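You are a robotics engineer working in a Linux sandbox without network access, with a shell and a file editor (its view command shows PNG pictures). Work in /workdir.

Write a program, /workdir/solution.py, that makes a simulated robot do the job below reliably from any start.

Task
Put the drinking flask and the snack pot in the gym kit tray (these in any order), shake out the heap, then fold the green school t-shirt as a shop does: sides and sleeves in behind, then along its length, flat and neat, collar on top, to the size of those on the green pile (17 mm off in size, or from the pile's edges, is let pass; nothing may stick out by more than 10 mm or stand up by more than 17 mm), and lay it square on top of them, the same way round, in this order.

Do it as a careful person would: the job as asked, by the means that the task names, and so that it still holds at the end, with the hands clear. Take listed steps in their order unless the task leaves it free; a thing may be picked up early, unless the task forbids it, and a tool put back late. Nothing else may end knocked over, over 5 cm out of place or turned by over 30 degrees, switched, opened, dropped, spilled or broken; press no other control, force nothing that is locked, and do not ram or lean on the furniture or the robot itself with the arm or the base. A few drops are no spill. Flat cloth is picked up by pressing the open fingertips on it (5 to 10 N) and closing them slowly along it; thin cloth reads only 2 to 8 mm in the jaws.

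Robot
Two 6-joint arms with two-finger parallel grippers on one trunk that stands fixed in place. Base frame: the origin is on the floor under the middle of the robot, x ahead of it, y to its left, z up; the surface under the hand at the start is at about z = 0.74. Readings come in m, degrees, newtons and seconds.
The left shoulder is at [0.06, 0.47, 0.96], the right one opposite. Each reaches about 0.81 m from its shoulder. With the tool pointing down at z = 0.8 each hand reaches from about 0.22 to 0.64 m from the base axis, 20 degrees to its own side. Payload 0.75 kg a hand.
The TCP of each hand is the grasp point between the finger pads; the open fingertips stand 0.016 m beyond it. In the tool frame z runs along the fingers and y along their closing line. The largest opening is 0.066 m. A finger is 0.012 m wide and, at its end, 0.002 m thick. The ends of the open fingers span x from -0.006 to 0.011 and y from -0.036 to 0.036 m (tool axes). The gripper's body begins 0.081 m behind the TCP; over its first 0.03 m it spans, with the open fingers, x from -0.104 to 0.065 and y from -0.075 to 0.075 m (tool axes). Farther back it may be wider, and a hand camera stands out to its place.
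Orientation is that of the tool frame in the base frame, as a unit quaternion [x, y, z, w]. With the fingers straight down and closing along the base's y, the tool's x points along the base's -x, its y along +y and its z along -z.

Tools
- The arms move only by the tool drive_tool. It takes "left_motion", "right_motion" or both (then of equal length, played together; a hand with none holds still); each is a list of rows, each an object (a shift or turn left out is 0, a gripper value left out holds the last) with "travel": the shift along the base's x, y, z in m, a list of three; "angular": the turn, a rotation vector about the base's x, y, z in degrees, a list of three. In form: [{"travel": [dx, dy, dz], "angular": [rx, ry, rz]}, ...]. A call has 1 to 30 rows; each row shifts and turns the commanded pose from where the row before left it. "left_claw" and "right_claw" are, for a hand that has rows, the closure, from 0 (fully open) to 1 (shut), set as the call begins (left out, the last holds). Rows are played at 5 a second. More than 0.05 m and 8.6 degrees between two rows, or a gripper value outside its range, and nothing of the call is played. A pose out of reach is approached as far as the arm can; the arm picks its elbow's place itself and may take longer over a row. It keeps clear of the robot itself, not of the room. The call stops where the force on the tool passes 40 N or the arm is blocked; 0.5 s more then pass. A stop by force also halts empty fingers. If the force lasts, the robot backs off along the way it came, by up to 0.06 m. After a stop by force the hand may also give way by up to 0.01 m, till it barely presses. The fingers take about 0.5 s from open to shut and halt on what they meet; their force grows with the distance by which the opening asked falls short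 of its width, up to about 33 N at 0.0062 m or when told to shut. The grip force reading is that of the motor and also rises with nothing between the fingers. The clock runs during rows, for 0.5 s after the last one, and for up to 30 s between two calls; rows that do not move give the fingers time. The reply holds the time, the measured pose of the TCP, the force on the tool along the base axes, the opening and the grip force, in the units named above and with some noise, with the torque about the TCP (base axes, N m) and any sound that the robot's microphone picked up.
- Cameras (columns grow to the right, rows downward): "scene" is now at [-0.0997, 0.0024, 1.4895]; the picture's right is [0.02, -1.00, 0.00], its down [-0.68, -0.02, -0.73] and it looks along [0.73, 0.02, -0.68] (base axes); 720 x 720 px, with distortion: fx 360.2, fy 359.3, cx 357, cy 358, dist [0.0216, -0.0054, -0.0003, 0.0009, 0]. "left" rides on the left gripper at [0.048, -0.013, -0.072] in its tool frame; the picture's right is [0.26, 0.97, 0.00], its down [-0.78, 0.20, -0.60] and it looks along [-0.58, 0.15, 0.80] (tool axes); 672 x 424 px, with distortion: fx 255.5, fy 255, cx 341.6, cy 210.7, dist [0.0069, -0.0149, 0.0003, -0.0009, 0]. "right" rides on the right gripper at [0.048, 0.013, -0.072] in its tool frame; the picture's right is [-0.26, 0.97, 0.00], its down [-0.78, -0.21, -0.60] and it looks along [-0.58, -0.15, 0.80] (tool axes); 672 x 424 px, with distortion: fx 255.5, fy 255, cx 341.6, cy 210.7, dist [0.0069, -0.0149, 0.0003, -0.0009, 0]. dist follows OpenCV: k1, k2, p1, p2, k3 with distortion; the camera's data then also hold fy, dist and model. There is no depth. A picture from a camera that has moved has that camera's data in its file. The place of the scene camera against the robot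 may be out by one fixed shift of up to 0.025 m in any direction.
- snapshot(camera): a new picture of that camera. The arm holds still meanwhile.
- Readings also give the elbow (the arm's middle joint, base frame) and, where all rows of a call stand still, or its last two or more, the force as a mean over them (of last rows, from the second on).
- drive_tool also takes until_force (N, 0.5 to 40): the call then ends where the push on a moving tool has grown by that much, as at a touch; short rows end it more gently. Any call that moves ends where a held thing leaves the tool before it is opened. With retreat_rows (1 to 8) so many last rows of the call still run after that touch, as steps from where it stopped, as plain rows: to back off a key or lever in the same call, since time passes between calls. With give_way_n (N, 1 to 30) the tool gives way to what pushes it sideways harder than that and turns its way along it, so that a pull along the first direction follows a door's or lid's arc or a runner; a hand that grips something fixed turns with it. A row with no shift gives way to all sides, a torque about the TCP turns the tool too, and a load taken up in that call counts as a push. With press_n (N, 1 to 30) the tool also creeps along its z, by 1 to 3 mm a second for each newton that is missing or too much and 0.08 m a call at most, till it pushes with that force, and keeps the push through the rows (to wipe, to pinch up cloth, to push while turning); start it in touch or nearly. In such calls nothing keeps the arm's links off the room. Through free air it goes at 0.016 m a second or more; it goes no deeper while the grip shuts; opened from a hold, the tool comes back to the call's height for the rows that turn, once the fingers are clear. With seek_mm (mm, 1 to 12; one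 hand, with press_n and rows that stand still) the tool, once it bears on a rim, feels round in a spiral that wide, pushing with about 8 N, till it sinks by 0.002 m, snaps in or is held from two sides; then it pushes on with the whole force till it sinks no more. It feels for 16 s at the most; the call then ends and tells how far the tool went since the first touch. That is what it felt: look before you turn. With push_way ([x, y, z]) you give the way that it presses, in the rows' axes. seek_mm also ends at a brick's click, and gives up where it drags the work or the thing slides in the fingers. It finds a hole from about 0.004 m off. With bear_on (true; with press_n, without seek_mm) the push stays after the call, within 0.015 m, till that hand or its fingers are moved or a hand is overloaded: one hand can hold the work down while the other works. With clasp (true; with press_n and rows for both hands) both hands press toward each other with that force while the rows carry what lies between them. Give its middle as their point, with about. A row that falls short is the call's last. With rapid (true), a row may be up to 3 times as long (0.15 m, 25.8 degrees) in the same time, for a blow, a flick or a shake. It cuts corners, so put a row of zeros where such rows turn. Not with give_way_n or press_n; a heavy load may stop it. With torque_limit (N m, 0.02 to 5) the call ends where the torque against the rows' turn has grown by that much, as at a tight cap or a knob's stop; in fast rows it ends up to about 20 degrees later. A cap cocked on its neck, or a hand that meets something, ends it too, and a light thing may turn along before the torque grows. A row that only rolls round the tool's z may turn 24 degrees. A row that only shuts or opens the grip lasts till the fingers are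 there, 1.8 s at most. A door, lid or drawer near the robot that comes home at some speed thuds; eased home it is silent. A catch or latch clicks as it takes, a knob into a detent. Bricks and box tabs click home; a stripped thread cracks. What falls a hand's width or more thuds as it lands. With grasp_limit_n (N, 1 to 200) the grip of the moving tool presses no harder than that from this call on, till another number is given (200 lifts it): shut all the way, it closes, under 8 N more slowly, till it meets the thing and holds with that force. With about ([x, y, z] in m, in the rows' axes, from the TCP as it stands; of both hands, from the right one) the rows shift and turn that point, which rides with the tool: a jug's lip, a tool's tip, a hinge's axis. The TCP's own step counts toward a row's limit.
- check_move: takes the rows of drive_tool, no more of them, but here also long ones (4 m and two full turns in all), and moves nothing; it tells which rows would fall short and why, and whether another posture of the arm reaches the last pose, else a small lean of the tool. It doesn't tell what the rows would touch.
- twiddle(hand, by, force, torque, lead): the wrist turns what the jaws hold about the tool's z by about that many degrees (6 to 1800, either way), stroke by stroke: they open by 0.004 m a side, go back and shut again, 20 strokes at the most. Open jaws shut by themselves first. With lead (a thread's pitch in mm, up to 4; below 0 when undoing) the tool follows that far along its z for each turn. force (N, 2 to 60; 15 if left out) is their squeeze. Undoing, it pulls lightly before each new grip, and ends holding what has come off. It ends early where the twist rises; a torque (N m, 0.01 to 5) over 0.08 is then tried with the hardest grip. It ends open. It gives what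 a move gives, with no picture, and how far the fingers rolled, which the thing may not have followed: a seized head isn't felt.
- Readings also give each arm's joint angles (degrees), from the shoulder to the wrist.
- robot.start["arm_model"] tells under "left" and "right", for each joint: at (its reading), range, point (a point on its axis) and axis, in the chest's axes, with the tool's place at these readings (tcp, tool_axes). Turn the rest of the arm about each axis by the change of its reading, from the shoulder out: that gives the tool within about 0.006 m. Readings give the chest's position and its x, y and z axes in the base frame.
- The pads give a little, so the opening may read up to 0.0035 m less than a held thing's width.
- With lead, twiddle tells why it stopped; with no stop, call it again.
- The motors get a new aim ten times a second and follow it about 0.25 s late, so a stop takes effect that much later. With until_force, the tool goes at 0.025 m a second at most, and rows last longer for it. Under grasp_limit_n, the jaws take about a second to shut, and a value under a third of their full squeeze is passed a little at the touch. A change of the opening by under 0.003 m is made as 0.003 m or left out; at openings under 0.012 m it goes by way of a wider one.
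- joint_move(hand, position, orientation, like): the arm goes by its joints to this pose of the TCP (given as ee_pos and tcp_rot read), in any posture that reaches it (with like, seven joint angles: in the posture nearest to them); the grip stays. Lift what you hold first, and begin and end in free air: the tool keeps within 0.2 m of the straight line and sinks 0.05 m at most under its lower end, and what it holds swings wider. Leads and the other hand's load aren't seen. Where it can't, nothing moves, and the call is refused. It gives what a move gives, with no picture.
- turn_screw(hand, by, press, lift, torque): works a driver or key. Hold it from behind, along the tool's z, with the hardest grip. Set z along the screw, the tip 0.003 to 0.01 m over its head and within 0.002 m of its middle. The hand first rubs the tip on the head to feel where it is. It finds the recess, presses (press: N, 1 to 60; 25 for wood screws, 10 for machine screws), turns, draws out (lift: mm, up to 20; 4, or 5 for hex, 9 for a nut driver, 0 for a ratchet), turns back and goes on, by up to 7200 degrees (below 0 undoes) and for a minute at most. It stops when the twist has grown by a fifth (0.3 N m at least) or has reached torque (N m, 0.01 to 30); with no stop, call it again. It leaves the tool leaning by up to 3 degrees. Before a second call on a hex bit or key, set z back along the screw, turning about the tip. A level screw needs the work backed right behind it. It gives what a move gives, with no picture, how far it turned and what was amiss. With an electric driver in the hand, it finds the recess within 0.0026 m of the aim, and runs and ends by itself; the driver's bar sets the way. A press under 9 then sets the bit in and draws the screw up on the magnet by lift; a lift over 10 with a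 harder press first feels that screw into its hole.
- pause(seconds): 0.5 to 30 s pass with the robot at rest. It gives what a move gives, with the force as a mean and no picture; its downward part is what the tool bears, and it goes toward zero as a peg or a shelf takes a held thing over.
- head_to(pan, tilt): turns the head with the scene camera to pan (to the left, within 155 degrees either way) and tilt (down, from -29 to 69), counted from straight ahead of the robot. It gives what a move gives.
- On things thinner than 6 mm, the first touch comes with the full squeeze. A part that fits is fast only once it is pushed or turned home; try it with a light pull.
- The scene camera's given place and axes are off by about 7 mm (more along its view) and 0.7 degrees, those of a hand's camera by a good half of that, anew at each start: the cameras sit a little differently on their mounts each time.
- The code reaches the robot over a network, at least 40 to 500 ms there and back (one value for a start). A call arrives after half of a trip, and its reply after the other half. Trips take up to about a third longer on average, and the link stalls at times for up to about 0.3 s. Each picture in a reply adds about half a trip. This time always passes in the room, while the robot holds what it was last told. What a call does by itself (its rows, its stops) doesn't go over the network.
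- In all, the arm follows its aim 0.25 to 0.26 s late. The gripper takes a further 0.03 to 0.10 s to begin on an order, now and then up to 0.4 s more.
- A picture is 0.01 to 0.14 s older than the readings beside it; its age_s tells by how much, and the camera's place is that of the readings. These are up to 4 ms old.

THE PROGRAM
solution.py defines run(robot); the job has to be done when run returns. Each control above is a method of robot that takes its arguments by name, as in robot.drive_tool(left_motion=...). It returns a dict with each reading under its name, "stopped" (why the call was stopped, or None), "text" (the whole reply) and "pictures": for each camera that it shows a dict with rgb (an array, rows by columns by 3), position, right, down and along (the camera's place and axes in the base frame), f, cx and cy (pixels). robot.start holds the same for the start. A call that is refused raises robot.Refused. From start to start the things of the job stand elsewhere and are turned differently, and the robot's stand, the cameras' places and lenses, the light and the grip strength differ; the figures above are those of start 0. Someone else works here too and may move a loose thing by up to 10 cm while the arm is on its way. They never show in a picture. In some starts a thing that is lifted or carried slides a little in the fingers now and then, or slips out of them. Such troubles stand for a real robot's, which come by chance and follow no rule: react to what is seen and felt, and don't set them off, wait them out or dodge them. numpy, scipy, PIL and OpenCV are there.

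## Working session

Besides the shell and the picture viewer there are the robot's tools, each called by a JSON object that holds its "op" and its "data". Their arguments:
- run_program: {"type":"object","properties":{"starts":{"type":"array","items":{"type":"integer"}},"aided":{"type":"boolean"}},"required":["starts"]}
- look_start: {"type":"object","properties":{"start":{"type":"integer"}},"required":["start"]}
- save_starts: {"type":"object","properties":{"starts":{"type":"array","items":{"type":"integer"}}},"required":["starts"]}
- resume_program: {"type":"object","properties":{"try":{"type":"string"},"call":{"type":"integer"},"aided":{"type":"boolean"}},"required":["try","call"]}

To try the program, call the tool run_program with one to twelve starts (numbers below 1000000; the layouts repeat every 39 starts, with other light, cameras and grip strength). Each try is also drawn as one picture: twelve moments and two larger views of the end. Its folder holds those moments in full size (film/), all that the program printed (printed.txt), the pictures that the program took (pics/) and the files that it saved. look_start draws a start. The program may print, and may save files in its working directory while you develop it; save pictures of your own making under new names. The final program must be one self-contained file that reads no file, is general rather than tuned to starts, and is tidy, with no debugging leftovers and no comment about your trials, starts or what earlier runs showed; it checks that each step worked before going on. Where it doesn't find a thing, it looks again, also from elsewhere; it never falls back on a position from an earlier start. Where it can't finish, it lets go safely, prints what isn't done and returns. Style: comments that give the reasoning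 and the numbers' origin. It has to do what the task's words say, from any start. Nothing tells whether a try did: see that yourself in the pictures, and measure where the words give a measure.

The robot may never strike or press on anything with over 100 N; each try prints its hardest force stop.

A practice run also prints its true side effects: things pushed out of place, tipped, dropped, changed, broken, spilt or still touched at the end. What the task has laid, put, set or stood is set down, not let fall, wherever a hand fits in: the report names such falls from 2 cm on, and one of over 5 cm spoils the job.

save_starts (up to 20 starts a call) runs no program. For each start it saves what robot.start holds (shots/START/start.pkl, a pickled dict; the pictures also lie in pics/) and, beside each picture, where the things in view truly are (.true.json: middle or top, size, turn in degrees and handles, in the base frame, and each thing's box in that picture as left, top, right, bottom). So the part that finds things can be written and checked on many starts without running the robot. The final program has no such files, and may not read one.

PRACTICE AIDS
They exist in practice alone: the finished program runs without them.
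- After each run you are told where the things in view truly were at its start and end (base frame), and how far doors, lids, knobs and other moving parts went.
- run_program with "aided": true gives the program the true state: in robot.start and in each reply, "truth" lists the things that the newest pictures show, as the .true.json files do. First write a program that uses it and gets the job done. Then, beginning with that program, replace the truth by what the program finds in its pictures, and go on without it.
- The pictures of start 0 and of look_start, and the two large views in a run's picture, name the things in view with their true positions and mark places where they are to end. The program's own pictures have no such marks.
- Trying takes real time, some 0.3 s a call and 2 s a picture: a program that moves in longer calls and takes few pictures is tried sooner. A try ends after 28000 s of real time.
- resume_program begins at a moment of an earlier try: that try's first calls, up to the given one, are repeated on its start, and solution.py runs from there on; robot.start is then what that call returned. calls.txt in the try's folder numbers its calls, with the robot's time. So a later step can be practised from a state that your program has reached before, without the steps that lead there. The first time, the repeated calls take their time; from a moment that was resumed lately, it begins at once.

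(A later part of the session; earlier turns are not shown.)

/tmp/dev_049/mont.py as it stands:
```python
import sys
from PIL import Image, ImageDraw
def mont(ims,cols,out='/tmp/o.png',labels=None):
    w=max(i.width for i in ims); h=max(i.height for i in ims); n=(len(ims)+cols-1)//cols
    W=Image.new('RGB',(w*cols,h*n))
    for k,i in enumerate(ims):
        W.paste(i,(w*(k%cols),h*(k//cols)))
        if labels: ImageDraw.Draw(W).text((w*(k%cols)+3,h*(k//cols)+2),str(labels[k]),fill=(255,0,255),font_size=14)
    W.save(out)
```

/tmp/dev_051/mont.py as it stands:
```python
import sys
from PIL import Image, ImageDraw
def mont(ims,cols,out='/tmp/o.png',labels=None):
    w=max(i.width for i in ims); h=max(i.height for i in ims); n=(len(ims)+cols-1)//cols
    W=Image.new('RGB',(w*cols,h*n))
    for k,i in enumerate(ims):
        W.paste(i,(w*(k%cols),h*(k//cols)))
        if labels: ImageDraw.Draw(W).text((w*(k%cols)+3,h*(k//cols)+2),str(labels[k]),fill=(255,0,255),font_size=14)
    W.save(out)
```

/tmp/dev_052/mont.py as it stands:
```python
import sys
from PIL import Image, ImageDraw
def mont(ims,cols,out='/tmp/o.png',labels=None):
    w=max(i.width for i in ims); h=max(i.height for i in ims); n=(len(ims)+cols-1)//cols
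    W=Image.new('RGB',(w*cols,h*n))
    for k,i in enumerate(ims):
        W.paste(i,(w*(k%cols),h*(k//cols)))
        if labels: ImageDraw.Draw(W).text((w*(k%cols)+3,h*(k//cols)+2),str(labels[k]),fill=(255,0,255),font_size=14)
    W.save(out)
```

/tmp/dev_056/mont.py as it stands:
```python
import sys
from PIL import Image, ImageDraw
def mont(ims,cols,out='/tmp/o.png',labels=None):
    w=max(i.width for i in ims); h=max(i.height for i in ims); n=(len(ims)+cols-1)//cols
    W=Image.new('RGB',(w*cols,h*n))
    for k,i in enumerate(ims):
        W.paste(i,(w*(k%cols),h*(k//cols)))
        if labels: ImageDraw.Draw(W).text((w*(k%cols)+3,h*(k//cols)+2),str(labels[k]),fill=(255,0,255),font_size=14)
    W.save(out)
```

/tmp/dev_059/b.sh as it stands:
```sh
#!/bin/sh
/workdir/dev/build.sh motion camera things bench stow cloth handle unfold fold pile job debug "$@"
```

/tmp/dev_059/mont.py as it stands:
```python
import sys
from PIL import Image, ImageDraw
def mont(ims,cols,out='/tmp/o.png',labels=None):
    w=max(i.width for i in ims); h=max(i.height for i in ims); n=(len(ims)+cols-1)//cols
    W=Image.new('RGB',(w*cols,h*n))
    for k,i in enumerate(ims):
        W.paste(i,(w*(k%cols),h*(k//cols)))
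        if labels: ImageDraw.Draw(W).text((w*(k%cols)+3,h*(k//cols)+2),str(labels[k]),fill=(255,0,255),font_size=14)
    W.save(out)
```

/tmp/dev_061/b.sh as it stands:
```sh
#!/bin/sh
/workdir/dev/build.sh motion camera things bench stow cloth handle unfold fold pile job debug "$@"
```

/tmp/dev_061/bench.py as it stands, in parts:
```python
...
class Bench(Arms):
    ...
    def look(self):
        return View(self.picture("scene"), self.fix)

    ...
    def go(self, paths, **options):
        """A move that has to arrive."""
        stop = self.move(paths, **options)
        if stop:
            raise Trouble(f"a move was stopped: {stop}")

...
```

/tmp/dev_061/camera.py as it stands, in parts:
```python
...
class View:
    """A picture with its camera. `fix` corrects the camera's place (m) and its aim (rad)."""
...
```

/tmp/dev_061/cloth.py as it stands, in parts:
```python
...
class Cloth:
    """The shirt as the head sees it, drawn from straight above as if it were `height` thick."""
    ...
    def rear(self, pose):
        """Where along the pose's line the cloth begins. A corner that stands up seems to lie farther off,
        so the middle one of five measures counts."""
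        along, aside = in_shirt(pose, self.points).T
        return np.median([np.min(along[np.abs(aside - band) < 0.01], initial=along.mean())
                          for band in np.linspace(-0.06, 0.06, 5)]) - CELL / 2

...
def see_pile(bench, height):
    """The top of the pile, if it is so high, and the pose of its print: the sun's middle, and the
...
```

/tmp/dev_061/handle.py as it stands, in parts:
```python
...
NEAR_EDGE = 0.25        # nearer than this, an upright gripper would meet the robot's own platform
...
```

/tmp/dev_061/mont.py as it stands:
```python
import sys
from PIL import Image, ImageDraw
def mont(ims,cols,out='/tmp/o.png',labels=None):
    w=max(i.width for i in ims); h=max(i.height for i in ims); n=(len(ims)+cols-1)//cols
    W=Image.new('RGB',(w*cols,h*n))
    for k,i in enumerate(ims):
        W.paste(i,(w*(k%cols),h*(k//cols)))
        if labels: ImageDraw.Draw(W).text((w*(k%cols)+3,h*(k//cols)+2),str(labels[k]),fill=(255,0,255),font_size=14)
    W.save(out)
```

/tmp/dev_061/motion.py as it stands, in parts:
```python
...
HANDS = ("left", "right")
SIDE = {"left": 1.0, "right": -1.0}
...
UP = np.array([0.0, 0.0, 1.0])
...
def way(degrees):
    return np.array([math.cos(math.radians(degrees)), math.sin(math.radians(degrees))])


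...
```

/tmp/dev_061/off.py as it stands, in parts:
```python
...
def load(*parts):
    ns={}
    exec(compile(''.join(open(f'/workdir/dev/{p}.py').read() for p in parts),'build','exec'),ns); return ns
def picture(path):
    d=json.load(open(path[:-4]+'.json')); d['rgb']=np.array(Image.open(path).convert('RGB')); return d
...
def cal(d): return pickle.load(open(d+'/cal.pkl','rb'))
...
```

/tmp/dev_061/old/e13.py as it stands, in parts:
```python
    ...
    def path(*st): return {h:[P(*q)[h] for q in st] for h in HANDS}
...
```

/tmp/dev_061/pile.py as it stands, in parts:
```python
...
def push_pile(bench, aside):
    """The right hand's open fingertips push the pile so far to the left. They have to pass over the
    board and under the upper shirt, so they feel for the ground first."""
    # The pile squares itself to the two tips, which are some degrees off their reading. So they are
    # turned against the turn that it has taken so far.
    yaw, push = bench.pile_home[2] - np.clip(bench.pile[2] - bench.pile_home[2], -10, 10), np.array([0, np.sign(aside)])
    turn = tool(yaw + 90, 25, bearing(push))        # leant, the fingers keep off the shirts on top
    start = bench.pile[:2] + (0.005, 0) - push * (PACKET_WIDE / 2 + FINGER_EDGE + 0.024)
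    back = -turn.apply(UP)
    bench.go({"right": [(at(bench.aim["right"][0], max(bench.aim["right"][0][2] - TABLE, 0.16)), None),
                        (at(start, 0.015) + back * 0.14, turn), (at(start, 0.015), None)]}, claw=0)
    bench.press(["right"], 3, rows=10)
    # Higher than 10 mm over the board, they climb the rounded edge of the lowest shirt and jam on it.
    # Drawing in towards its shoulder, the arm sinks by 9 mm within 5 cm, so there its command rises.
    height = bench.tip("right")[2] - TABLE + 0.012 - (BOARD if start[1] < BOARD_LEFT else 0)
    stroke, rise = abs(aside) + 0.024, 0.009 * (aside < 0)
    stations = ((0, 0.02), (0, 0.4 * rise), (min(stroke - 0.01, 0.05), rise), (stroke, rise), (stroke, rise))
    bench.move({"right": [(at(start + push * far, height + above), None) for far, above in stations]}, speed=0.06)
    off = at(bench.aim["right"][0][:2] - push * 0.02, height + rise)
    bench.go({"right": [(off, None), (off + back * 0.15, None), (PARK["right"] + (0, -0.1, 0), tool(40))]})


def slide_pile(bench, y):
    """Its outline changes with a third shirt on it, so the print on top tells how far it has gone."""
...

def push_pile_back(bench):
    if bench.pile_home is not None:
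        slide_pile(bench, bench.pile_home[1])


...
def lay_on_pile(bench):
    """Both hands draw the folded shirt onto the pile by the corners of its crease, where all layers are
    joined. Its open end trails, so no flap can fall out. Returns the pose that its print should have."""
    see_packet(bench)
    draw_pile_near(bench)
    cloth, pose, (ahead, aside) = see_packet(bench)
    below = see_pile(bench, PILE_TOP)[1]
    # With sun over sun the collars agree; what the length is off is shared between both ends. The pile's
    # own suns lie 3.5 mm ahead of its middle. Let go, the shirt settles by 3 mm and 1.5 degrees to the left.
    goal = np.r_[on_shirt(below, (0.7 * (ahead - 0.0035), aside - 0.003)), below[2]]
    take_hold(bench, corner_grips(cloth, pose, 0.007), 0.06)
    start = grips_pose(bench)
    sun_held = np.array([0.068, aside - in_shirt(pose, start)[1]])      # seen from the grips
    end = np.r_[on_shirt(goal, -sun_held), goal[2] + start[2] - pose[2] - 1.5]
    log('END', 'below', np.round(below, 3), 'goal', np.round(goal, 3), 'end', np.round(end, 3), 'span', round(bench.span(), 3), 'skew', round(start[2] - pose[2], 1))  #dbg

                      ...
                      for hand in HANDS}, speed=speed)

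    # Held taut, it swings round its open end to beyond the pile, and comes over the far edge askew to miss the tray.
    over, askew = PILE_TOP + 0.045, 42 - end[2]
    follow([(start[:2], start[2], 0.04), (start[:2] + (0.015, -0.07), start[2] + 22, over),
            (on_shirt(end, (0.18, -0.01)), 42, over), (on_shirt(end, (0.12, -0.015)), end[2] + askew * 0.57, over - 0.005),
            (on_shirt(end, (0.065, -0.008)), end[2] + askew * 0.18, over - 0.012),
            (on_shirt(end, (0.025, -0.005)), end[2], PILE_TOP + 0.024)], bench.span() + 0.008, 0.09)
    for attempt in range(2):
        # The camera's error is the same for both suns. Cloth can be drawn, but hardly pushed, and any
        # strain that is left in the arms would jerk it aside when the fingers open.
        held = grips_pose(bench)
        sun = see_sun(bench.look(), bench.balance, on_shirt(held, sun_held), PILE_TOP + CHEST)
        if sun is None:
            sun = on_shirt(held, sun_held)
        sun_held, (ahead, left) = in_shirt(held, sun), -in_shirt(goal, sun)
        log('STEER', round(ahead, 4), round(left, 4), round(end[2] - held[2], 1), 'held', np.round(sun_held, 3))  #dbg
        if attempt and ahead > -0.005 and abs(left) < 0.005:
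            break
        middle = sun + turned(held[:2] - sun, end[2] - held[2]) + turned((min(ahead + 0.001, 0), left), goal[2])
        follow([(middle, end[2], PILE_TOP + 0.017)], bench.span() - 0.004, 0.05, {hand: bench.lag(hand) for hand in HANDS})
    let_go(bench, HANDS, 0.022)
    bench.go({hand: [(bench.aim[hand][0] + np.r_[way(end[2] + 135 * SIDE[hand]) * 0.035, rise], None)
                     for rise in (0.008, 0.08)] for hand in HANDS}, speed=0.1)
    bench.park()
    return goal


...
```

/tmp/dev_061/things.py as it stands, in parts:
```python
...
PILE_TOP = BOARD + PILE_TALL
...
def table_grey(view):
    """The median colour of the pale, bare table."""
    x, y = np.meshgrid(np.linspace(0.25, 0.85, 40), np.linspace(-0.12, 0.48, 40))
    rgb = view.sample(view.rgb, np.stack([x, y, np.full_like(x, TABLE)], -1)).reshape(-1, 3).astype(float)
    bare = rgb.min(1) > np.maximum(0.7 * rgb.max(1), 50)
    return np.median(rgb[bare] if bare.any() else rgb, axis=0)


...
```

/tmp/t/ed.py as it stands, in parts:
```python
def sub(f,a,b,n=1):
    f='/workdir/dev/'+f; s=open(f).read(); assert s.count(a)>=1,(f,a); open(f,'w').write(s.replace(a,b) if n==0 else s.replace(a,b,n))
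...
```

{"op": "run_program", "data": {"starts": [112,113,114,115,116,117]}}

```text
start 112: the program ran to its end; ended at 567 s after 315 calls; force stops 0; side effects: none; picture: runs/061_start112/film.png
truly, at the start (base frame, m): drinking flask middle [0.647, -0.221, 0.797], turned -89.0 degrees; gym tray top [0.608, -0.349, 0.75], turned -89.0 degrees; snack pot middle [0.559, -0.223, 0.762], turned -89.0 degrees; green school t-shirt middle [0.457, 0.141, 0.772], its own corners (two of the hem, then the upper outer ends) [[0.536, 0.145, 0.741], [0.464, 0.137, 0.741], [0.408, 0.239, 0.741], [0.512, 0.064, 0.741]], the middle of its top edge [0.373, 0.163, 0.745], 21% lying open; folded green t-shirt middle [0.369, -0.308, 0.777], turned -87.0 degrees; folded green t-shirt middle [0.38, -0.302, 0.756], turned -90.0 degrees; pile board middle [0.469, -0.301, 0.743], turned -89.0 degrees; gym kit tray middle [0.608, -0.349, 0.761], turned -89.0 degrees
truly, at the end (base frame, m): drinking flask middle [0.648, -0.326, 0.801], turned -89.0 degrees; gym tray top [0.608, -0.352, 0.75], turned -89.0 degrees; snack pot middle [0.584, -0.37, 0.766], turned -89.0 degrees; green school t-shirt middle [0.364, -0.315, 0.798], its own corners (two of the hem, then the upper outer ends) [[0.445, -0.317, 0.797], [0.439, -0.348, 0.795], [0.401, -0.298, 0.797], [0.418, -0.351, 0.804]], the middle of its top edge [0.477, -0.32, 0.789], 29% lying open; folded green t-shirt middle [0.369, -0.318, 0.777], turned -91.0 degrees; folded green t-shirt middle [0.38, -0.32, 0.756], turned -92.0 degrees; pile board middle [0.469, -0.302, 0.743], turned -89.0 degrees; gym kit tray middle [0.608, -0.352, 0.761], turned -89.0 degrees
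The fold has failed: the fingers get no hold of the cloth.
The fold has failed: the shirt does not lie flat.
Done.

start 113: the program ran to its end; ended at 294 s after 152 calls; force stops 0; side effects: none; picture: runs/061_start113/film.png
truly, at the start (base frame, m): drinking flask middle [0.65, -0.21, 0.797], turned -85.0 degrees; gym tray top [0.618, -0.34, 0.75], turned -85.0 degrees; snack pot middle [0.562, -0.217, 0.762], turned -85.0 degrees; green school t-shirt middle [0.46, 0.163, 0.774], its own corners (two of the hem, then the upper outer ends) [[0.467, 0.207, 0.741], [0.487, 0.157, 0.742], [0.469, 0.047, 0.741], [0.402, 0.203, 0.741]], the middle of its top edge [0.459, 0.133, 0.796], 18% lying open; folded green t-shirt middle [0.377, -0.312, 0.777], turned -84.0 degrees; folded green t-shirt middle [0.389, -0.304, 0.756], turned -87.0 degrees; pile board middle [0.477, -0.299, 0.743], turned -85.0 degrees
truly, at the end (base frame, m): drinking flask middle [0.654, -0.302, 0.801], turned -85.0 degrees; gym tray top [0.618, -0.34, 0.75], turned -85.0 degrees; snack pot middle [0.597, -0.345, 0.766], turned -83.0 degrees; green school t-shirt middle [0.368, -0.313, 0.8], its own corners (two of the hem, then the upper outer ends) [[0.473, -0.321, 0.798], [0.463, -0.363, 0.793], [0.409, -0.274, 0.807], [0.363, -0.33, 0.792]], the middle of its top edge [0.471, -0.311, 0.8], 26% lying open; folded green t-shirt middle [0.358, -0.311, 0.777], turned -90.0 degrees; folded green t-shirt middle [0.387, -0.31, 0.756], turned -90.0 degrees; pile board middle [0.477, -0.299, 0.743], turned -85.0 degrees; gym kit tray middle [0.618, -0.34, 0.761], turned -85.0 degrees
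Done.

start 114: the program ran to its end; ended at 562 s after 289 calls; force stops 0; side effects: none; picture: runs/061_start114/film.png
truly, at the start (base frame, m): drinking flask middle [0.647, -0.213, 0.797], turned -88.0 degrees; gym tray top [0.609, -0.341, 0.75], turned -88.0 degrees; snack pot middle [0.559, -0.215, 0.762], turned -88.0 degrees; green school t-shirt middle [0.463, 0.159, 0.772], its own corners (two of the hem, then the upper outer ends) [[0.384, 0.155, 0.741], [0.456, 0.163, 0.741], [0.512, 0.061, 0.741], [0.408, 0.236, 0.741]], the middle of its top edge [0.547, 0.137, 0.745], 20% lying open; folded green t-shirt middle [0.369, -0.301, 0.777], turned -87.0 degrees; folded green t-shirt middle [0.381, -0.295, 0.756], turned -90.0 degrees; pile board middle [0.469, -0.293, 0.743], turned -88.0 degrees; gym kit tray middle [0.609, -0.341, 0.761], turned -88.0 degrees
truly, at the end (base frame, m): drinking flask middle [0.641, -0.313, 0.801], turned -89.0 degrees; gym tray top [0.609, -0.343, 0.75], turned -89.0 degrees; snack pot middle [0.58, -0.359, 0.766], turned -89.0 degrees; green school t-shirt middle [0.366, -0.317, 0.799], its own corners (two of the hem, then the upper outer ends) [[0.445, -0.327, 0.795], [0.447, -0.365, 0.797], [0.407, -0.298, 0.797], [0.412, -0.365, 0.801]], the middle of its top edge [0.477, -0.325, 0.789], 29% lying open; folded green t-shirt middle [0.375, -0.309, 0.777], turned -92.0 degrees; folded green t-shirt middle [0.382, -0.316, 0.756], turned -94.0 degrees; pile board middle [0.47, -0.295, 0.743], turned -89.0 degrees; gym kit tray middle [0.609, -0.343, 0.761], turned -89.0 degrees
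The fold has failed: the length is not folded neatly.
Done.

start 115: the program ran to its end; ended at 273 s after 147 calls; force stops 0; side effects: none; picture: runs/061_start115/film.png
truly, at the start (base frame, m): drinking flask middle [0.65, -0.249, 0.797], turned -89.0 degrees; gym tray top [0.61, -0.377, 0.75], turned -89.0 degrees; snack pot middle [0.562, -0.25, 0.762], turned -89.0 degrees; green school t-shirt middle [0.457, 0.141, 0.772], its own corners (two of the hem, then the upper outer ends) [[0.536, 0.145, 0.741], [0.464, 0.137, 0.741], [0.408, 0.239, 0.741], [0.512, 0.064, 0.741]], the middle of its top edge [0.373, 0.163, 0.745], 21% lying open; folded green t-shirt middle [0.371, -0.332, 0.777], turned -88.0 degrees; folded green t-shirt middle [0.381, -0.327, 0.756], turned -91.0 degrees; pile board middle [0.471, -0.326, 0.743], turned -89.0 degrees; gym kit tray middle [0.61, -0.377, 0.761], turned -89.0 degrees
truly, at the end (base frame, m): drinking flask middle [0.649, -0.36, 0.801], turned -86.0 degrees; gym tray top [0.617, -0.393, 0.75], turned -86.0 degrees; snack pot middle [0.594, -0.408, 0.766], turned -83.0 degrees; green school t-shirt middle [0.354, -0.334, 0.8], its own corners (two of the hem, then the upper outer ends) [[0.451, -0.294, 0.798], [0.446, -0.351, 0.799], [0.382, -0.301, 0.803], [0.376, -0.378, 0.797]], the middle of its top edge [0.458, -0.325, 0.795], 26% lying open; folded green t-shirt middle [0.355, -0.331, 0.777], turned -88.0 degrees; folded green t-shirt middle [0.386, -0.329, 0.756], turned -89.0 degrees; pile board middle [0.476, -0.352, 0.743], turned -86.0 degrees; gym kit tray middle [0.617, -0.393, 0.761], turned -86.0 degrees
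Done.

start 116: the program ran to its end; ended at 260 s after 146 calls; force stops 1, the hardest at 40 N; side effects: none; picture: runs/061_start116/film.png
truly, at the start (base frame, m): drinking flask middle [0.653, -0.228, 0.797], turned -88.0 degrees; gym tray top [0.615, -0.356, 0.75], turned -88.0 degrees; snack pot middle [0.565, -0.231, 0.762], turned -88.0 degrees; green school t-shirt middle [0.457, 0.141, 0.772], its own corners (two of the hem, then the upper outer ends) [[0.536, 0.145, 0.741], [0.464, 0.137, 0.741], [0.408, 0.239, 0.741], [0.512, 0.064, 0.741]], the middle of its top edge [0.373, 0.163, 0.745], 21% lying open; folded green t-shirt middle [0.375, -0.316, 0.777], turned -87.0 degrees; folded green t-shirt middle [0.386, -0.311, 0.756], turned -90.0 degrees; pile board middle [0.475, -0.309, 0.743], turned -88.0 degrees; gym kit tray middle [0.615, -0.356, 0.761], turned -88.0 degrees
truly, at the end (base frame, m): drinking flask middle [0.66, -0.341, 0.801], turned -82.0 degrees; gym tray top [0.625, -0.377, 0.75], turned -82.0 degrees; snack pot middle [0.603, -0.392, 0.766], turned -83.0 degrees; green school t-shirt middle [0.364, -0.324, 0.799], its own corners (two of the hem, then the upper outer ends) [[0.445, -0.307, 0.797], [0.441, -0.361, 0.797], [0.395, -0.287, 0.808], [0.365, -0.314, 0.792]], the middle of its top edge [0.477, -0.326, 0.789], 28% lying open; folded green t-shirt middle [0.368, -0.327, 0.777], turned -91.0 degrees; folded green t-shirt middle [0.391, -0.319, 0.756], turned -90.0 degrees; pile board middle [0.483, -0.345, 0.743], turned -83.0 degrees; gym kit tray middle [0.625, -0.377, 0.761], turned -82.0 degrees
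Done.

start 117: the program ran to its end; ended at 356 s after 209 calls; force stops 1, the hardest at 40 N; side effects: none; picture: runs/061_start117/film.png
truly, at the start (base frame, m): drinking flask middle [0.669, -0.246, 0.797], turned -93.0 degrees; gym tray top [0.62, -0.371, 0.75], turned -93.0 degrees; snack pot middle [0.581, -0.242, 0.762], turned -93.0 degrees; green school t-shirt middle [0.457, 0.141, 0.772], its own corners (two of the hem, then the upper outer ends) [[0.536, 0.145, 0.741], [0.464, 0.137, 0.741], [0.408, 0.239, 0.741], [0.512, 0.064, 0.741]], the middle of its top edge [0.373, 0.163, 0.745], 21% lying open; folded green t-shirt middle [0.385, -0.311, 0.777], turned -92.0 degrees; folded green t-shirt middle [0.395, -0.31, 0.756], turned -94.0 degrees; pile board middle [0.485, -0.312, 0.743], turned -93.0 degrees
truly, at the end (base frame, m): drinking flask middle [0.658, -0.349, 0.801], turned -94.0 degrees; gym tray top [0.616, -0.375, 0.75], turned -91.0 degrees; snack pot middle [0.592, -0.395, 0.766], turned -90.0 degrees; green school t-shirt middle [0.369, -0.31, 0.798], its own corners (two of the hem, then the upper outer ends) [[0.444, -0.331, 0.793], [0.437, -0.339, 0.797], [0.397, -0.319, 0.795], [0.428, -0.347, 0.805]], the middle of its top edge [0.481, -0.32, 0.789], 30% lying open; folded green t-shirt middle [0.369, -0.317, 0.777], turned -99.0 degrees; folded green t-shirt middle [0.396, -0.316, 0.756], turned -97.0 degrees; pile board middle [0.485, -0.312, 0.743], turned -93.0 degrees; gym kit tray middle [0.616, -0.375, 0.761], turned -91.0 degrees
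Done.
```

```bash
cd /workdir/runs; for d in 061_*; do echo "$d: $(cat $d/printed.txt | tr '\n' ' ')"; done; ls 061_start112/film
```

```text
061_start112: The fold has failed: the fingers get no hold of the cloth. The fold has failed: the shirt does not lie flat. Done. 
061_start113: Done. 
061_start114: The fold has failed: the length is not folded neatly. Done. 
061_start115: Done. 
061_start116: Done. 
061_start117: Done. 
00_0s.png
01_60s.png
02_129s.png
03_254s.png
04_312s.png
05_360s.png
06_418s.png
07_459s.png
08_501s.png
09_524s.png
10_543s.png
11_567s.png
```

```bash
cd /workdir/runs; python3 - <<'E'
from PIL import Image
import glob,sys
sys.path.insert(0,'/workdir/dev')
from mont import mont
im=Image.open('061_start112/film.png'); print(im.size)
ims=[];L=[]
for d in sorted(glob.glob('061_*')):
    f=sorted(glob.glob(d+'/pics/*_scene.png'))[-1]
    ims.append(Image.open(f).convert('RGB').crop((430,330,650,530)).resize((660,600),Image.LANCZOS)); L.append(d)
mont(ims,3,'/tmp/p.png',L)
E
```

```text
(1280, 1000)
```

View /tmp/p.png

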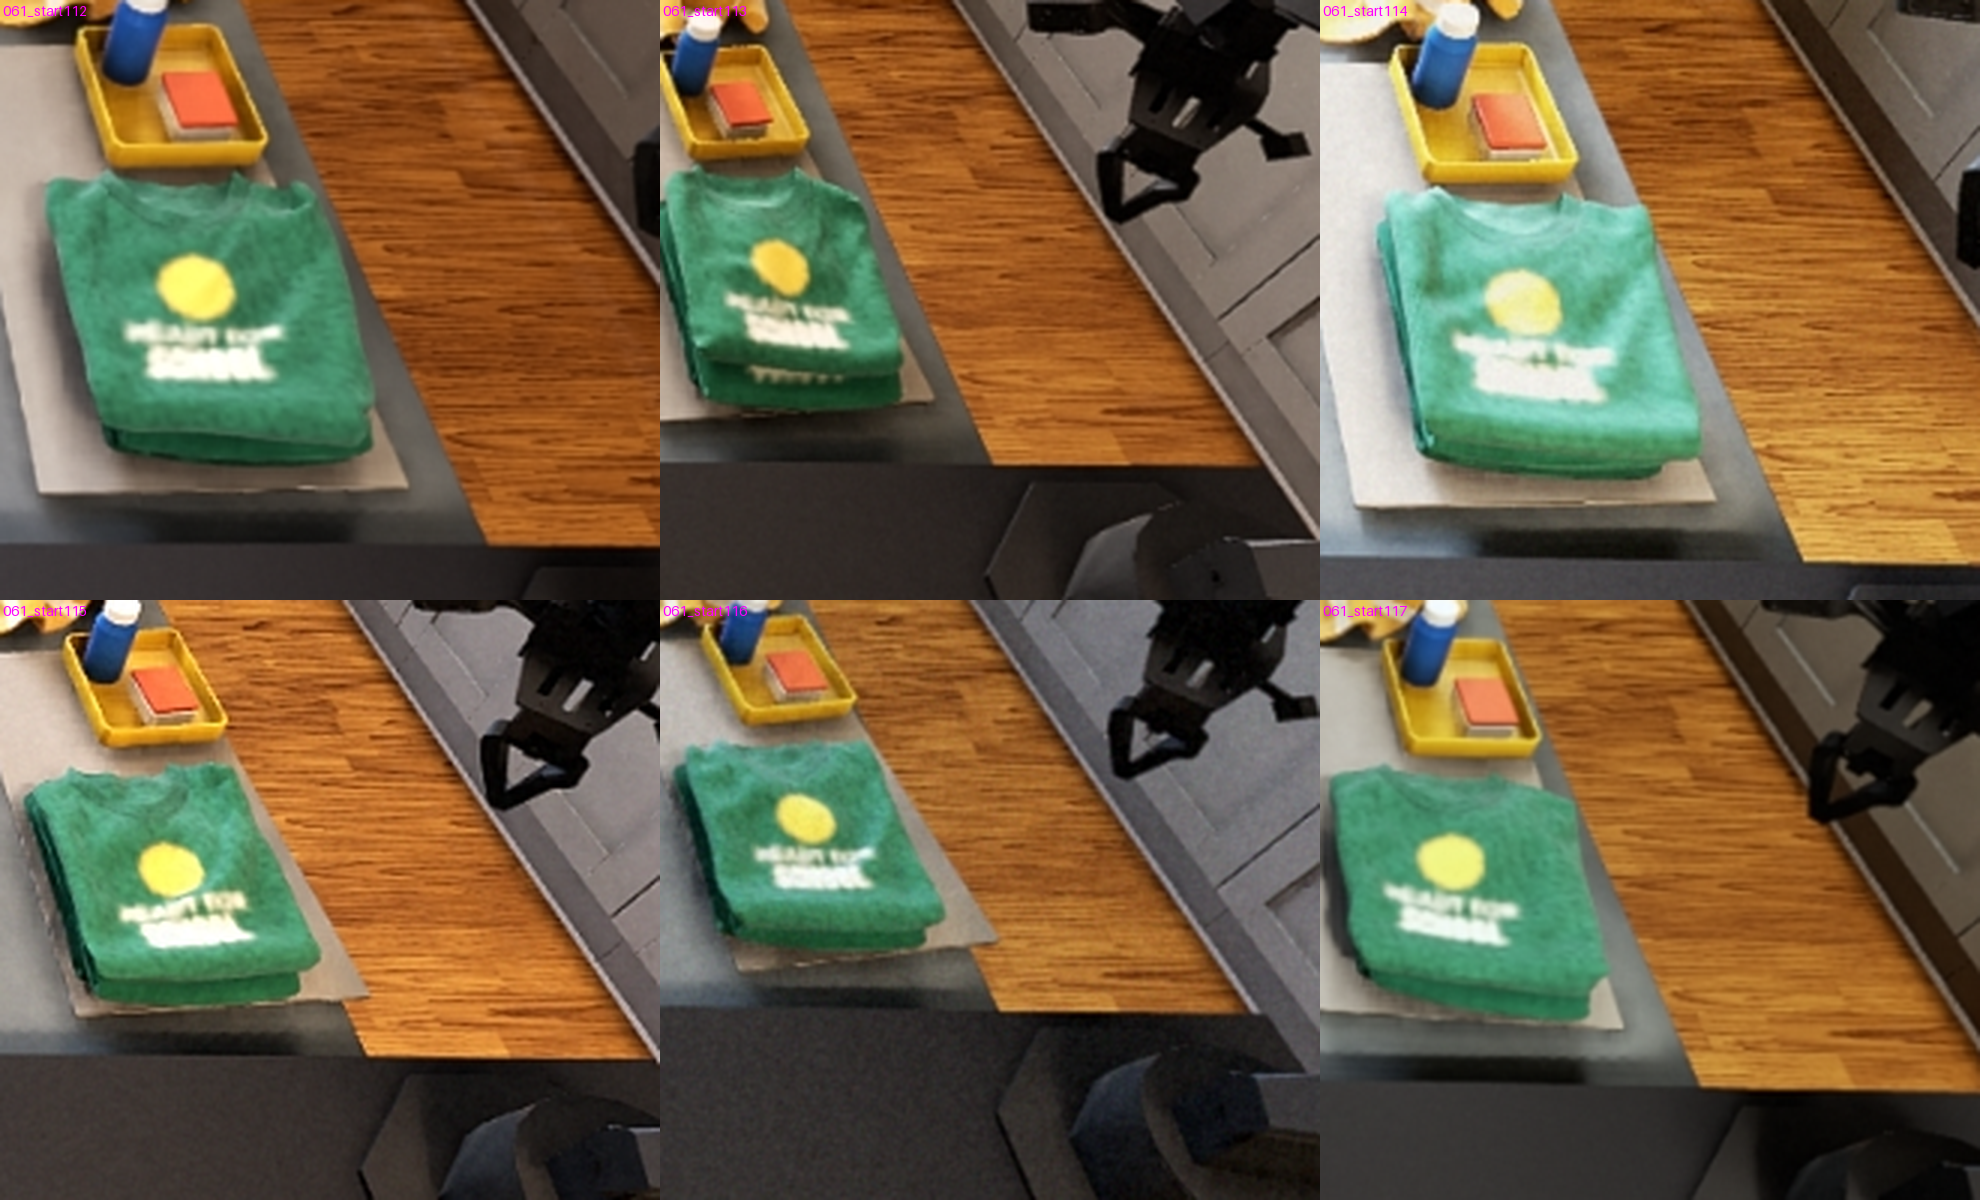

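View /workdir/runs/061_start115/film.png

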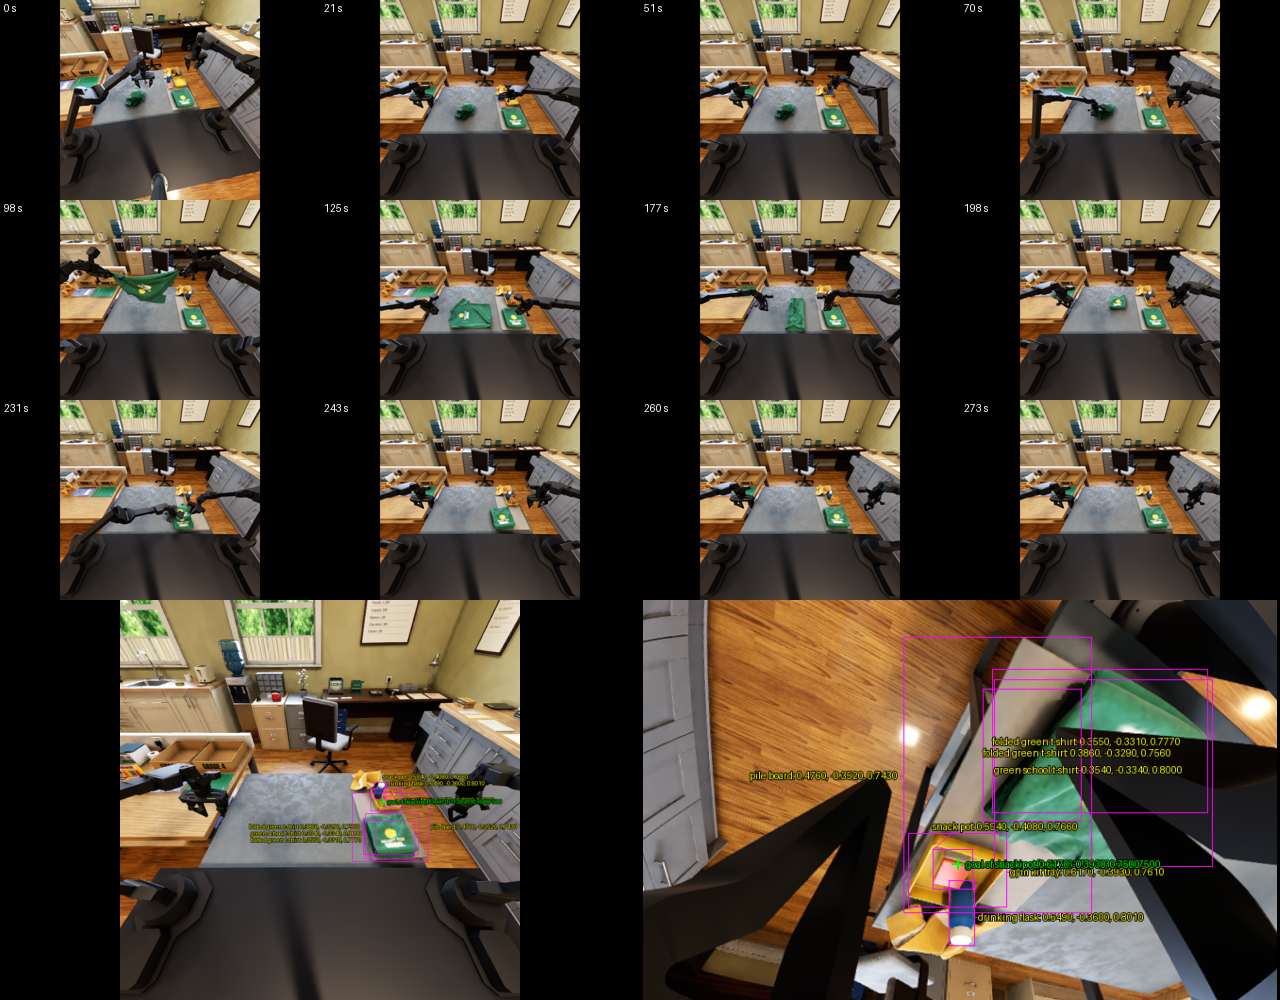

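```bash
cd /workdir/runs; python3 - <<'E'
from PIL import Image
import glob,sys,os,re
sys.path.insert(0,'/workdir/dev')
from mont import mont
ims=[];L=[]
for d in ['061_start113','061_start115','061_start117','061_start116','060_start64']:
    F=sorted(glob.glob(d+'/pics/*_scene.png')); 
    print(d,[os.path.basename(f)[:3] for f in F[-12:]], round((os.path.getmtime(F[-1])-os.path.getmtime(F[0]))/60,1))
    n=[int(os.path.basename(f)[:3]) for f in F]
    k=[i for i in range(1,len(n)) if n[i]-n[i-1]==8 and n[i+1]-n[i]==2 and n[i-1]-n[i-2]==1] if True else 0
    k=k[-1] if k else len(F)-6
    for f in (F[k-1],F[k],F[k+1],F[k+2]):
        ims.append(Image.open(f).convert('RGB').crop((390,350,570,530)).resize((400,400),Image.LANCZOS)); L.append(d[-3:]+' '+os.path.basename(f))
mont(ims,4,'/tmp/p.png',L)
for d in ('061_start112','061_start114'):
    F=sorted(glob.glob(d+'/pics/*_scene.png')); T={int(l.split()[0]):l.split()[1] for l in open(d+'/calls.txt') if l[0].isdigit()}
    print([(T.get(int(os.path.basename(f)[:3])),round((os.path.getmtime(f)-os.path.getmtime(F[0]))/60)) for f in F[::8]])
E
```

```text
061_start113 ['139', '143', '144', '145', '151', '152', '153', '161', '163', '167', '168', '174'] 0.0
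061_start115 ['132', '133', '139', '140', '141', '149', '151', '155', '156', '162', '163', '168'] 0.0
061_start117 ['198', '202', '203', '204', '209', '210', '211', '219', '221', '225', '226', '231'] 0.0
061_start116 ['131', '132', '138', '139', '145', '146', '147', '155', '157', '161', '162', '168'] 0.0
060_start64 ['176', '177', '178', '186', '188', '192', '193', '199', '200', '205', '206', '211'] 0.0
[(None, 0), ('59.9', 0), ('150.0', 0), ('295.4', 0), ('359.6', 0), ('414.7', 0), ('503.9', 0), (None, 0), (None, 0)]
[(None, 0), ('67.3', 0), ('162.6', 0), ('262.6', 0), ('345.2', 0), ('448.7', 0), ('537.0', 0), (None, 0)]
```

View /tmp/p.png

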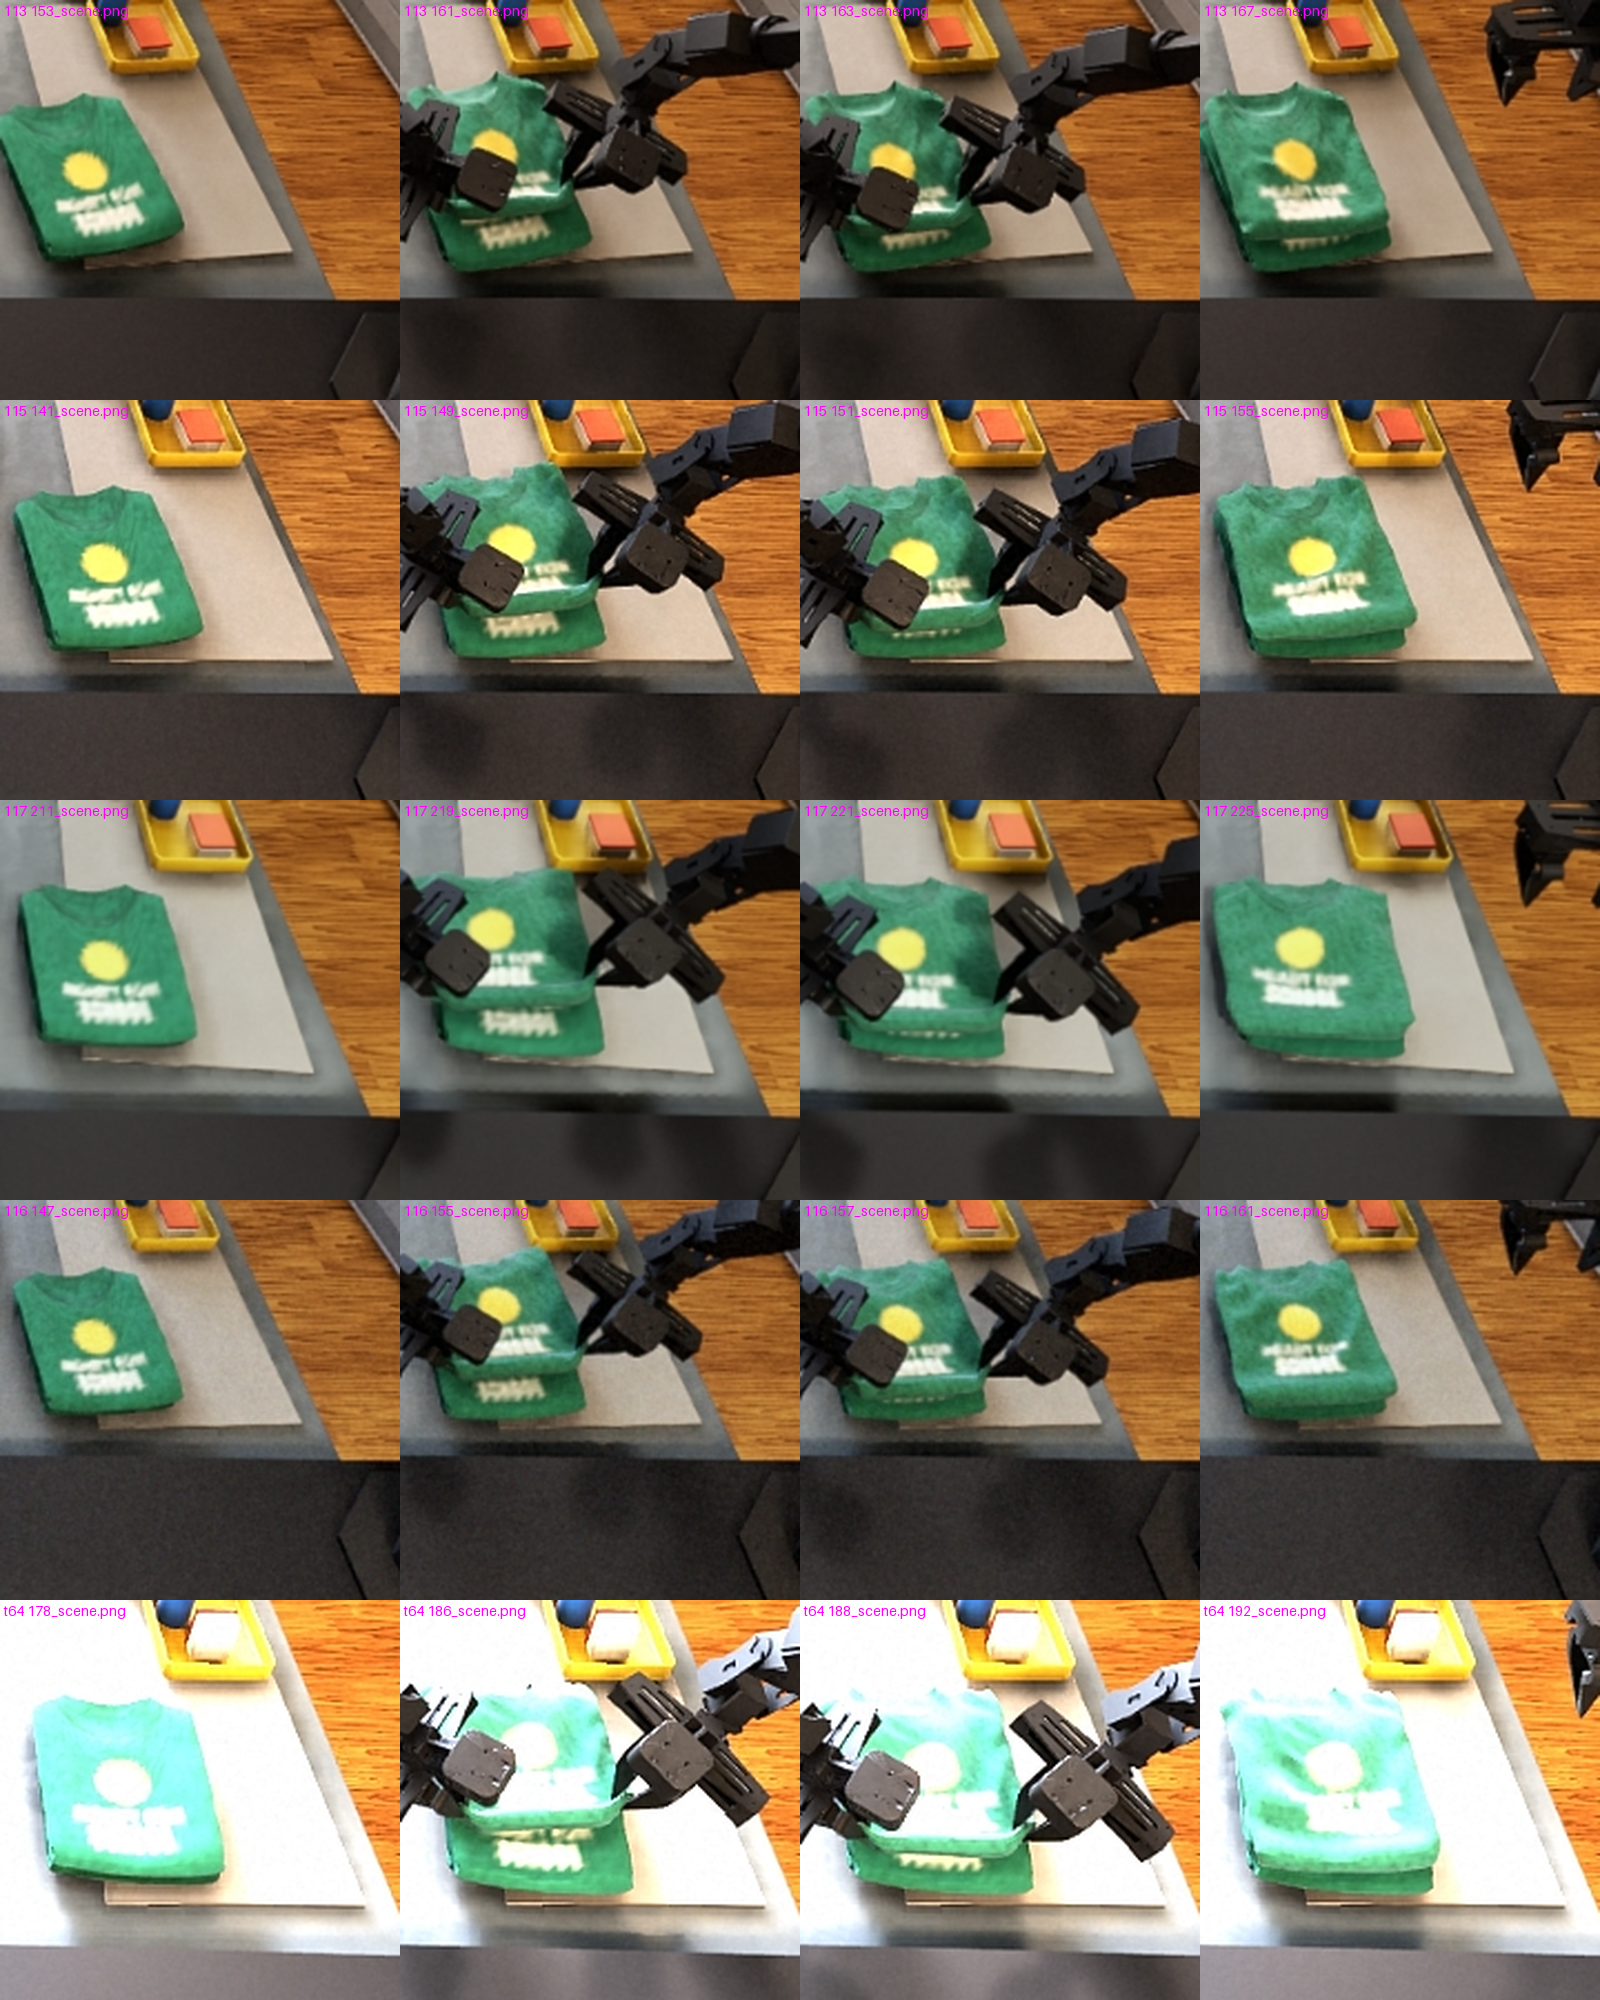

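```bash
cd /workdir/dev; python3 - <<'E'
exec(open('/tmp/t/ed.py').read())
sub('pile.py','''    below = see_pile(bench, PILE_TOP)[1]
''','''    top, below = see_pile(bench, PILE_TOP)
''')
sub('pile.py','''    for attempt in range(2):
        # The camera's error''','''    # That may have dragged the pile's upper shirt along by up to 2 cm. Its near edge still shows, and tells how far.
    dragged = Cloth(bench.look(), bench.balance, bench.pile, PILE_TOP, on_pile=True).rear(below) - top.rear(below)
    goal[:2] += way(goal[2]) * np.clip(dragged, -0.02, 0)
    log('DRAGGED', round(dragged, 4))  #dbg
    for attempt in range(2):
        # The camera's error''')
sub('pile.py','''    bench.go({hand: [(bench.aim[hand][0] + np.r_[way(end[2] + 135 * SIDE[hand]) * 0.035, rise], None)
                     for rise in (0.008, 0.08)] for hand in HANDS}, speed=0.1)''','''    off = {hand: np.maximum(bench.aim[hand][0] + np.r_[way(end[2] + 135 * SIDE[hand]) * 0.035, 0], (NEAR_EDGE, -1, 0))
           for hand in HANDS}
    bench.go({hand: [(off[hand] + UP * rise, None) for rise in (0.008, 0.08)] for hand in HANDS}, speed=0.1)''')
sub('pile.py','''def push_pile_back(bench):
    if bench.pile_home is not None:
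        slide_pile(bench, bench.pile_home[1])''','''def push_pile_back(bench):
    """A tip may catch the board's edge and take it along for the last 4 cm, so the push ends 1 cm short."""
    if bench.pile_home is not None:
        slide_pile(bench, bench.pile_home[1] + 0.01)''')
sub('pile.py','the arm sinks by 9 mm within 5 cm','the arm sinks by 11 mm within 5 cm')
sub('pile.py','0.009 * (aside < 0)','0.011 * (aside < 0)')
E
cat > /tmp/t/drag.py <<'E'
import numpy; numpy.set_printoptions(suppress=True,linewidth=200,precision=3)
import sys,re,glob,os,types; sys.path.insert(0,'/workdir/dev')
from off import *
ns=load('motion','camera','things','bench','stow','cloth'); ns['log']=lambda *a:0; globals().update({k:ns[k] for k in ns if not k.startswith('__')})
for d in sorted(glob.glob('/workdir/runs/057_start64')+glob.glob('/workdir/runs/059_*')+glob.glob('/workdir/runs/06[01]_*')):
    F=sorted(glob.glob(d+'/pics/*_scene.png')); n=[int(os.path.basename(f)[:3]) for f in F]
    for i in range(2,len(n)-1):
        if n[i]-n[i-1] in (8,9) and n[i+1]-n[i]==2 and n[i-1]-n[i-2]==1 and n[i-2]-n[i-3]==1:
            if os.path.exists(d+'/cal.pkl'): c=cal(d); fix,bal=c[0],c[2]
            else: fix=np.zeros(6); bal=table_grey(View(picture(F[1])))
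            v0,v1=View(picture(F[i-1]),fix),View(picture(F[i]),fix)
            b=types.SimpleNamespace(look=lambda:v0,balance=bal,pile=np.array([0.375,-0.212,0]))
            try:
                top,below=see_pile(b,PILE_TOP)
                print(d[-12:],n[i],'dragged %.1f'%(1000*(Cloth(v1,bal,b.pile,PILE_TOP,on_pile=True).rear(below)-top.rear(below))),'rear %.3f'%top.rear(below))
            except Trouble as t: print(d[-12:],n[i],t)
E
python3 /tmp/t/drag.py; ./b.sh m1; cd /tmp/t; sed -i 's/S_.see_pile=lambda bench,h:(None,/import types; R=types.SimpleNamespace(rear=lambda p:0.0); C0=getattr(S_,"_C",S_.Cloth); S_._C=C0; S_.Cloth=type("C",(C0,),{"__init__":lambda s,*a,**k:None,"rear":lambda s,p:(-0.02 if not hasattr(s,"mask") else C0.rear(s,p))}); S_.see_pile=lambda bench,h:(R,/' dry7.py; python3 dry7.py | grep '^ok\|^TRB\|^ERR' | cut -c1-110 | sed -n '13,40p'
```

```text
/057_start64 186 dragged 0.0 rear -0.112
059_start100 165 dragged 0.0 rear -0.105
059_start101 171 dragged 0.1 rear -0.107
059_start103 159 dragged -1.7 rear -0.113
059_start104 186 dragged 0.0 rear -0.110
059_start105 146 dragged -0.2 rear -0.109
059_start106 158 dragged -0.2 rear -0.111
059_start107 206 dragged -10.0 rear -0.107
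059_start108 160 dragged -2.4 rear -0.105
059_start109 167 dragged 0.0 rear -0.106
059_start111 158 dragged -1.3 rear -0.106
/060_start64 186 dragged -11.2 rear -0.111
061_start113 161 dragged -14.6 rear -0.105
061_start115 149 dragged -9.5 rear -0.108
061_start116 155 dragged -7.6 rear -0.111
061_start117 219 dragged -9.7 rear -0.108
TRB (-1, (0.69, 0.09, 190)) the right hand cannot reach [0.667 0.006 0.79 ] ['<lambda>', 'strip', 'fold_length
ok  (-1, (0.6, -0.06, 165)) t=47 0s
ok  (0.38, -0.31, 0, 0) met -0.212 left 0.010  t=58 0s
ok  (0.38, -0.31, 0, 0, 'short') met -0.229 left 0.027  t=58 0s
ok  (0.392, -0.332, 6, 8) met -0.214 left 0.009  t=60 0s
ok  (0.392, -0.332, 6, 8, 'short') met -0.221 left 0.026  t=71 0s
ok  (0.392, -0.332, -5, -8) met -0.210 left 0.011  t=60 0s
ok  (0.392, -0.332, -5, -8, 'short') met -0.227 left 0.019  t=73 0s
ok  (0.367, -0.295, 6, 8) met -0.214 left 0.009  t=58 0s
ok  (0.367, -0.295, 6, 8, 'short') met -0.221 left 0.026  t=70 1s
ok  (0.367, -0.332, -5, -8) met -0.210 left 0.011  t=60 0s
ok  (0.367, -0.332, -5, -8, 'short') met -0.227 left 0.019  t=73 0s
ok  (0.367, -0.295, -5, 0) met -0.212 left 0.010  t=58 0s
ok  (0.367, -0.295, -5, 0, 'short') met -0.229 left 0.027  t=58 0s
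ok  (0.4, -0.4, 0, 0) met -0.212 left 0.010  t=61 0s
ok  (0.4, -0.4, 0, 0, 'short') met -0.229 left 0.027  t=61 0s
TRB (0.45, -0.3, 0, 0) no smooth way for the wrist ['<lambda>', 'endgame', 'lay_on_pile', 'follow', 'carry']
TRB (0.45, -0.3, 0, 0, 'short') the left hand cannot reach [ 0.493 -0.183  0.833] ['<lambda>', 'endgame', 'lay
ok  (0.34, -0.25, 10, 0) met -0.212 left 0.010  t=57 1s
ok  (0.34, -0.25, 10, 0, 'short') met -0.229 left 0.021  t=43 0s
ok  (0.42, 0.06, -9) met -0.212 left 0.010  t=59 1s
ok  (0.42, 0.01, 9) met -0.212 left 0.010  t=58 1s
ok  (0.47, 0.06, 9) met -0.212 left 0.010  t=60 0s
ok  (0.47, 0.01, -9) met -0.212 left 0.010  t=58 0s
```

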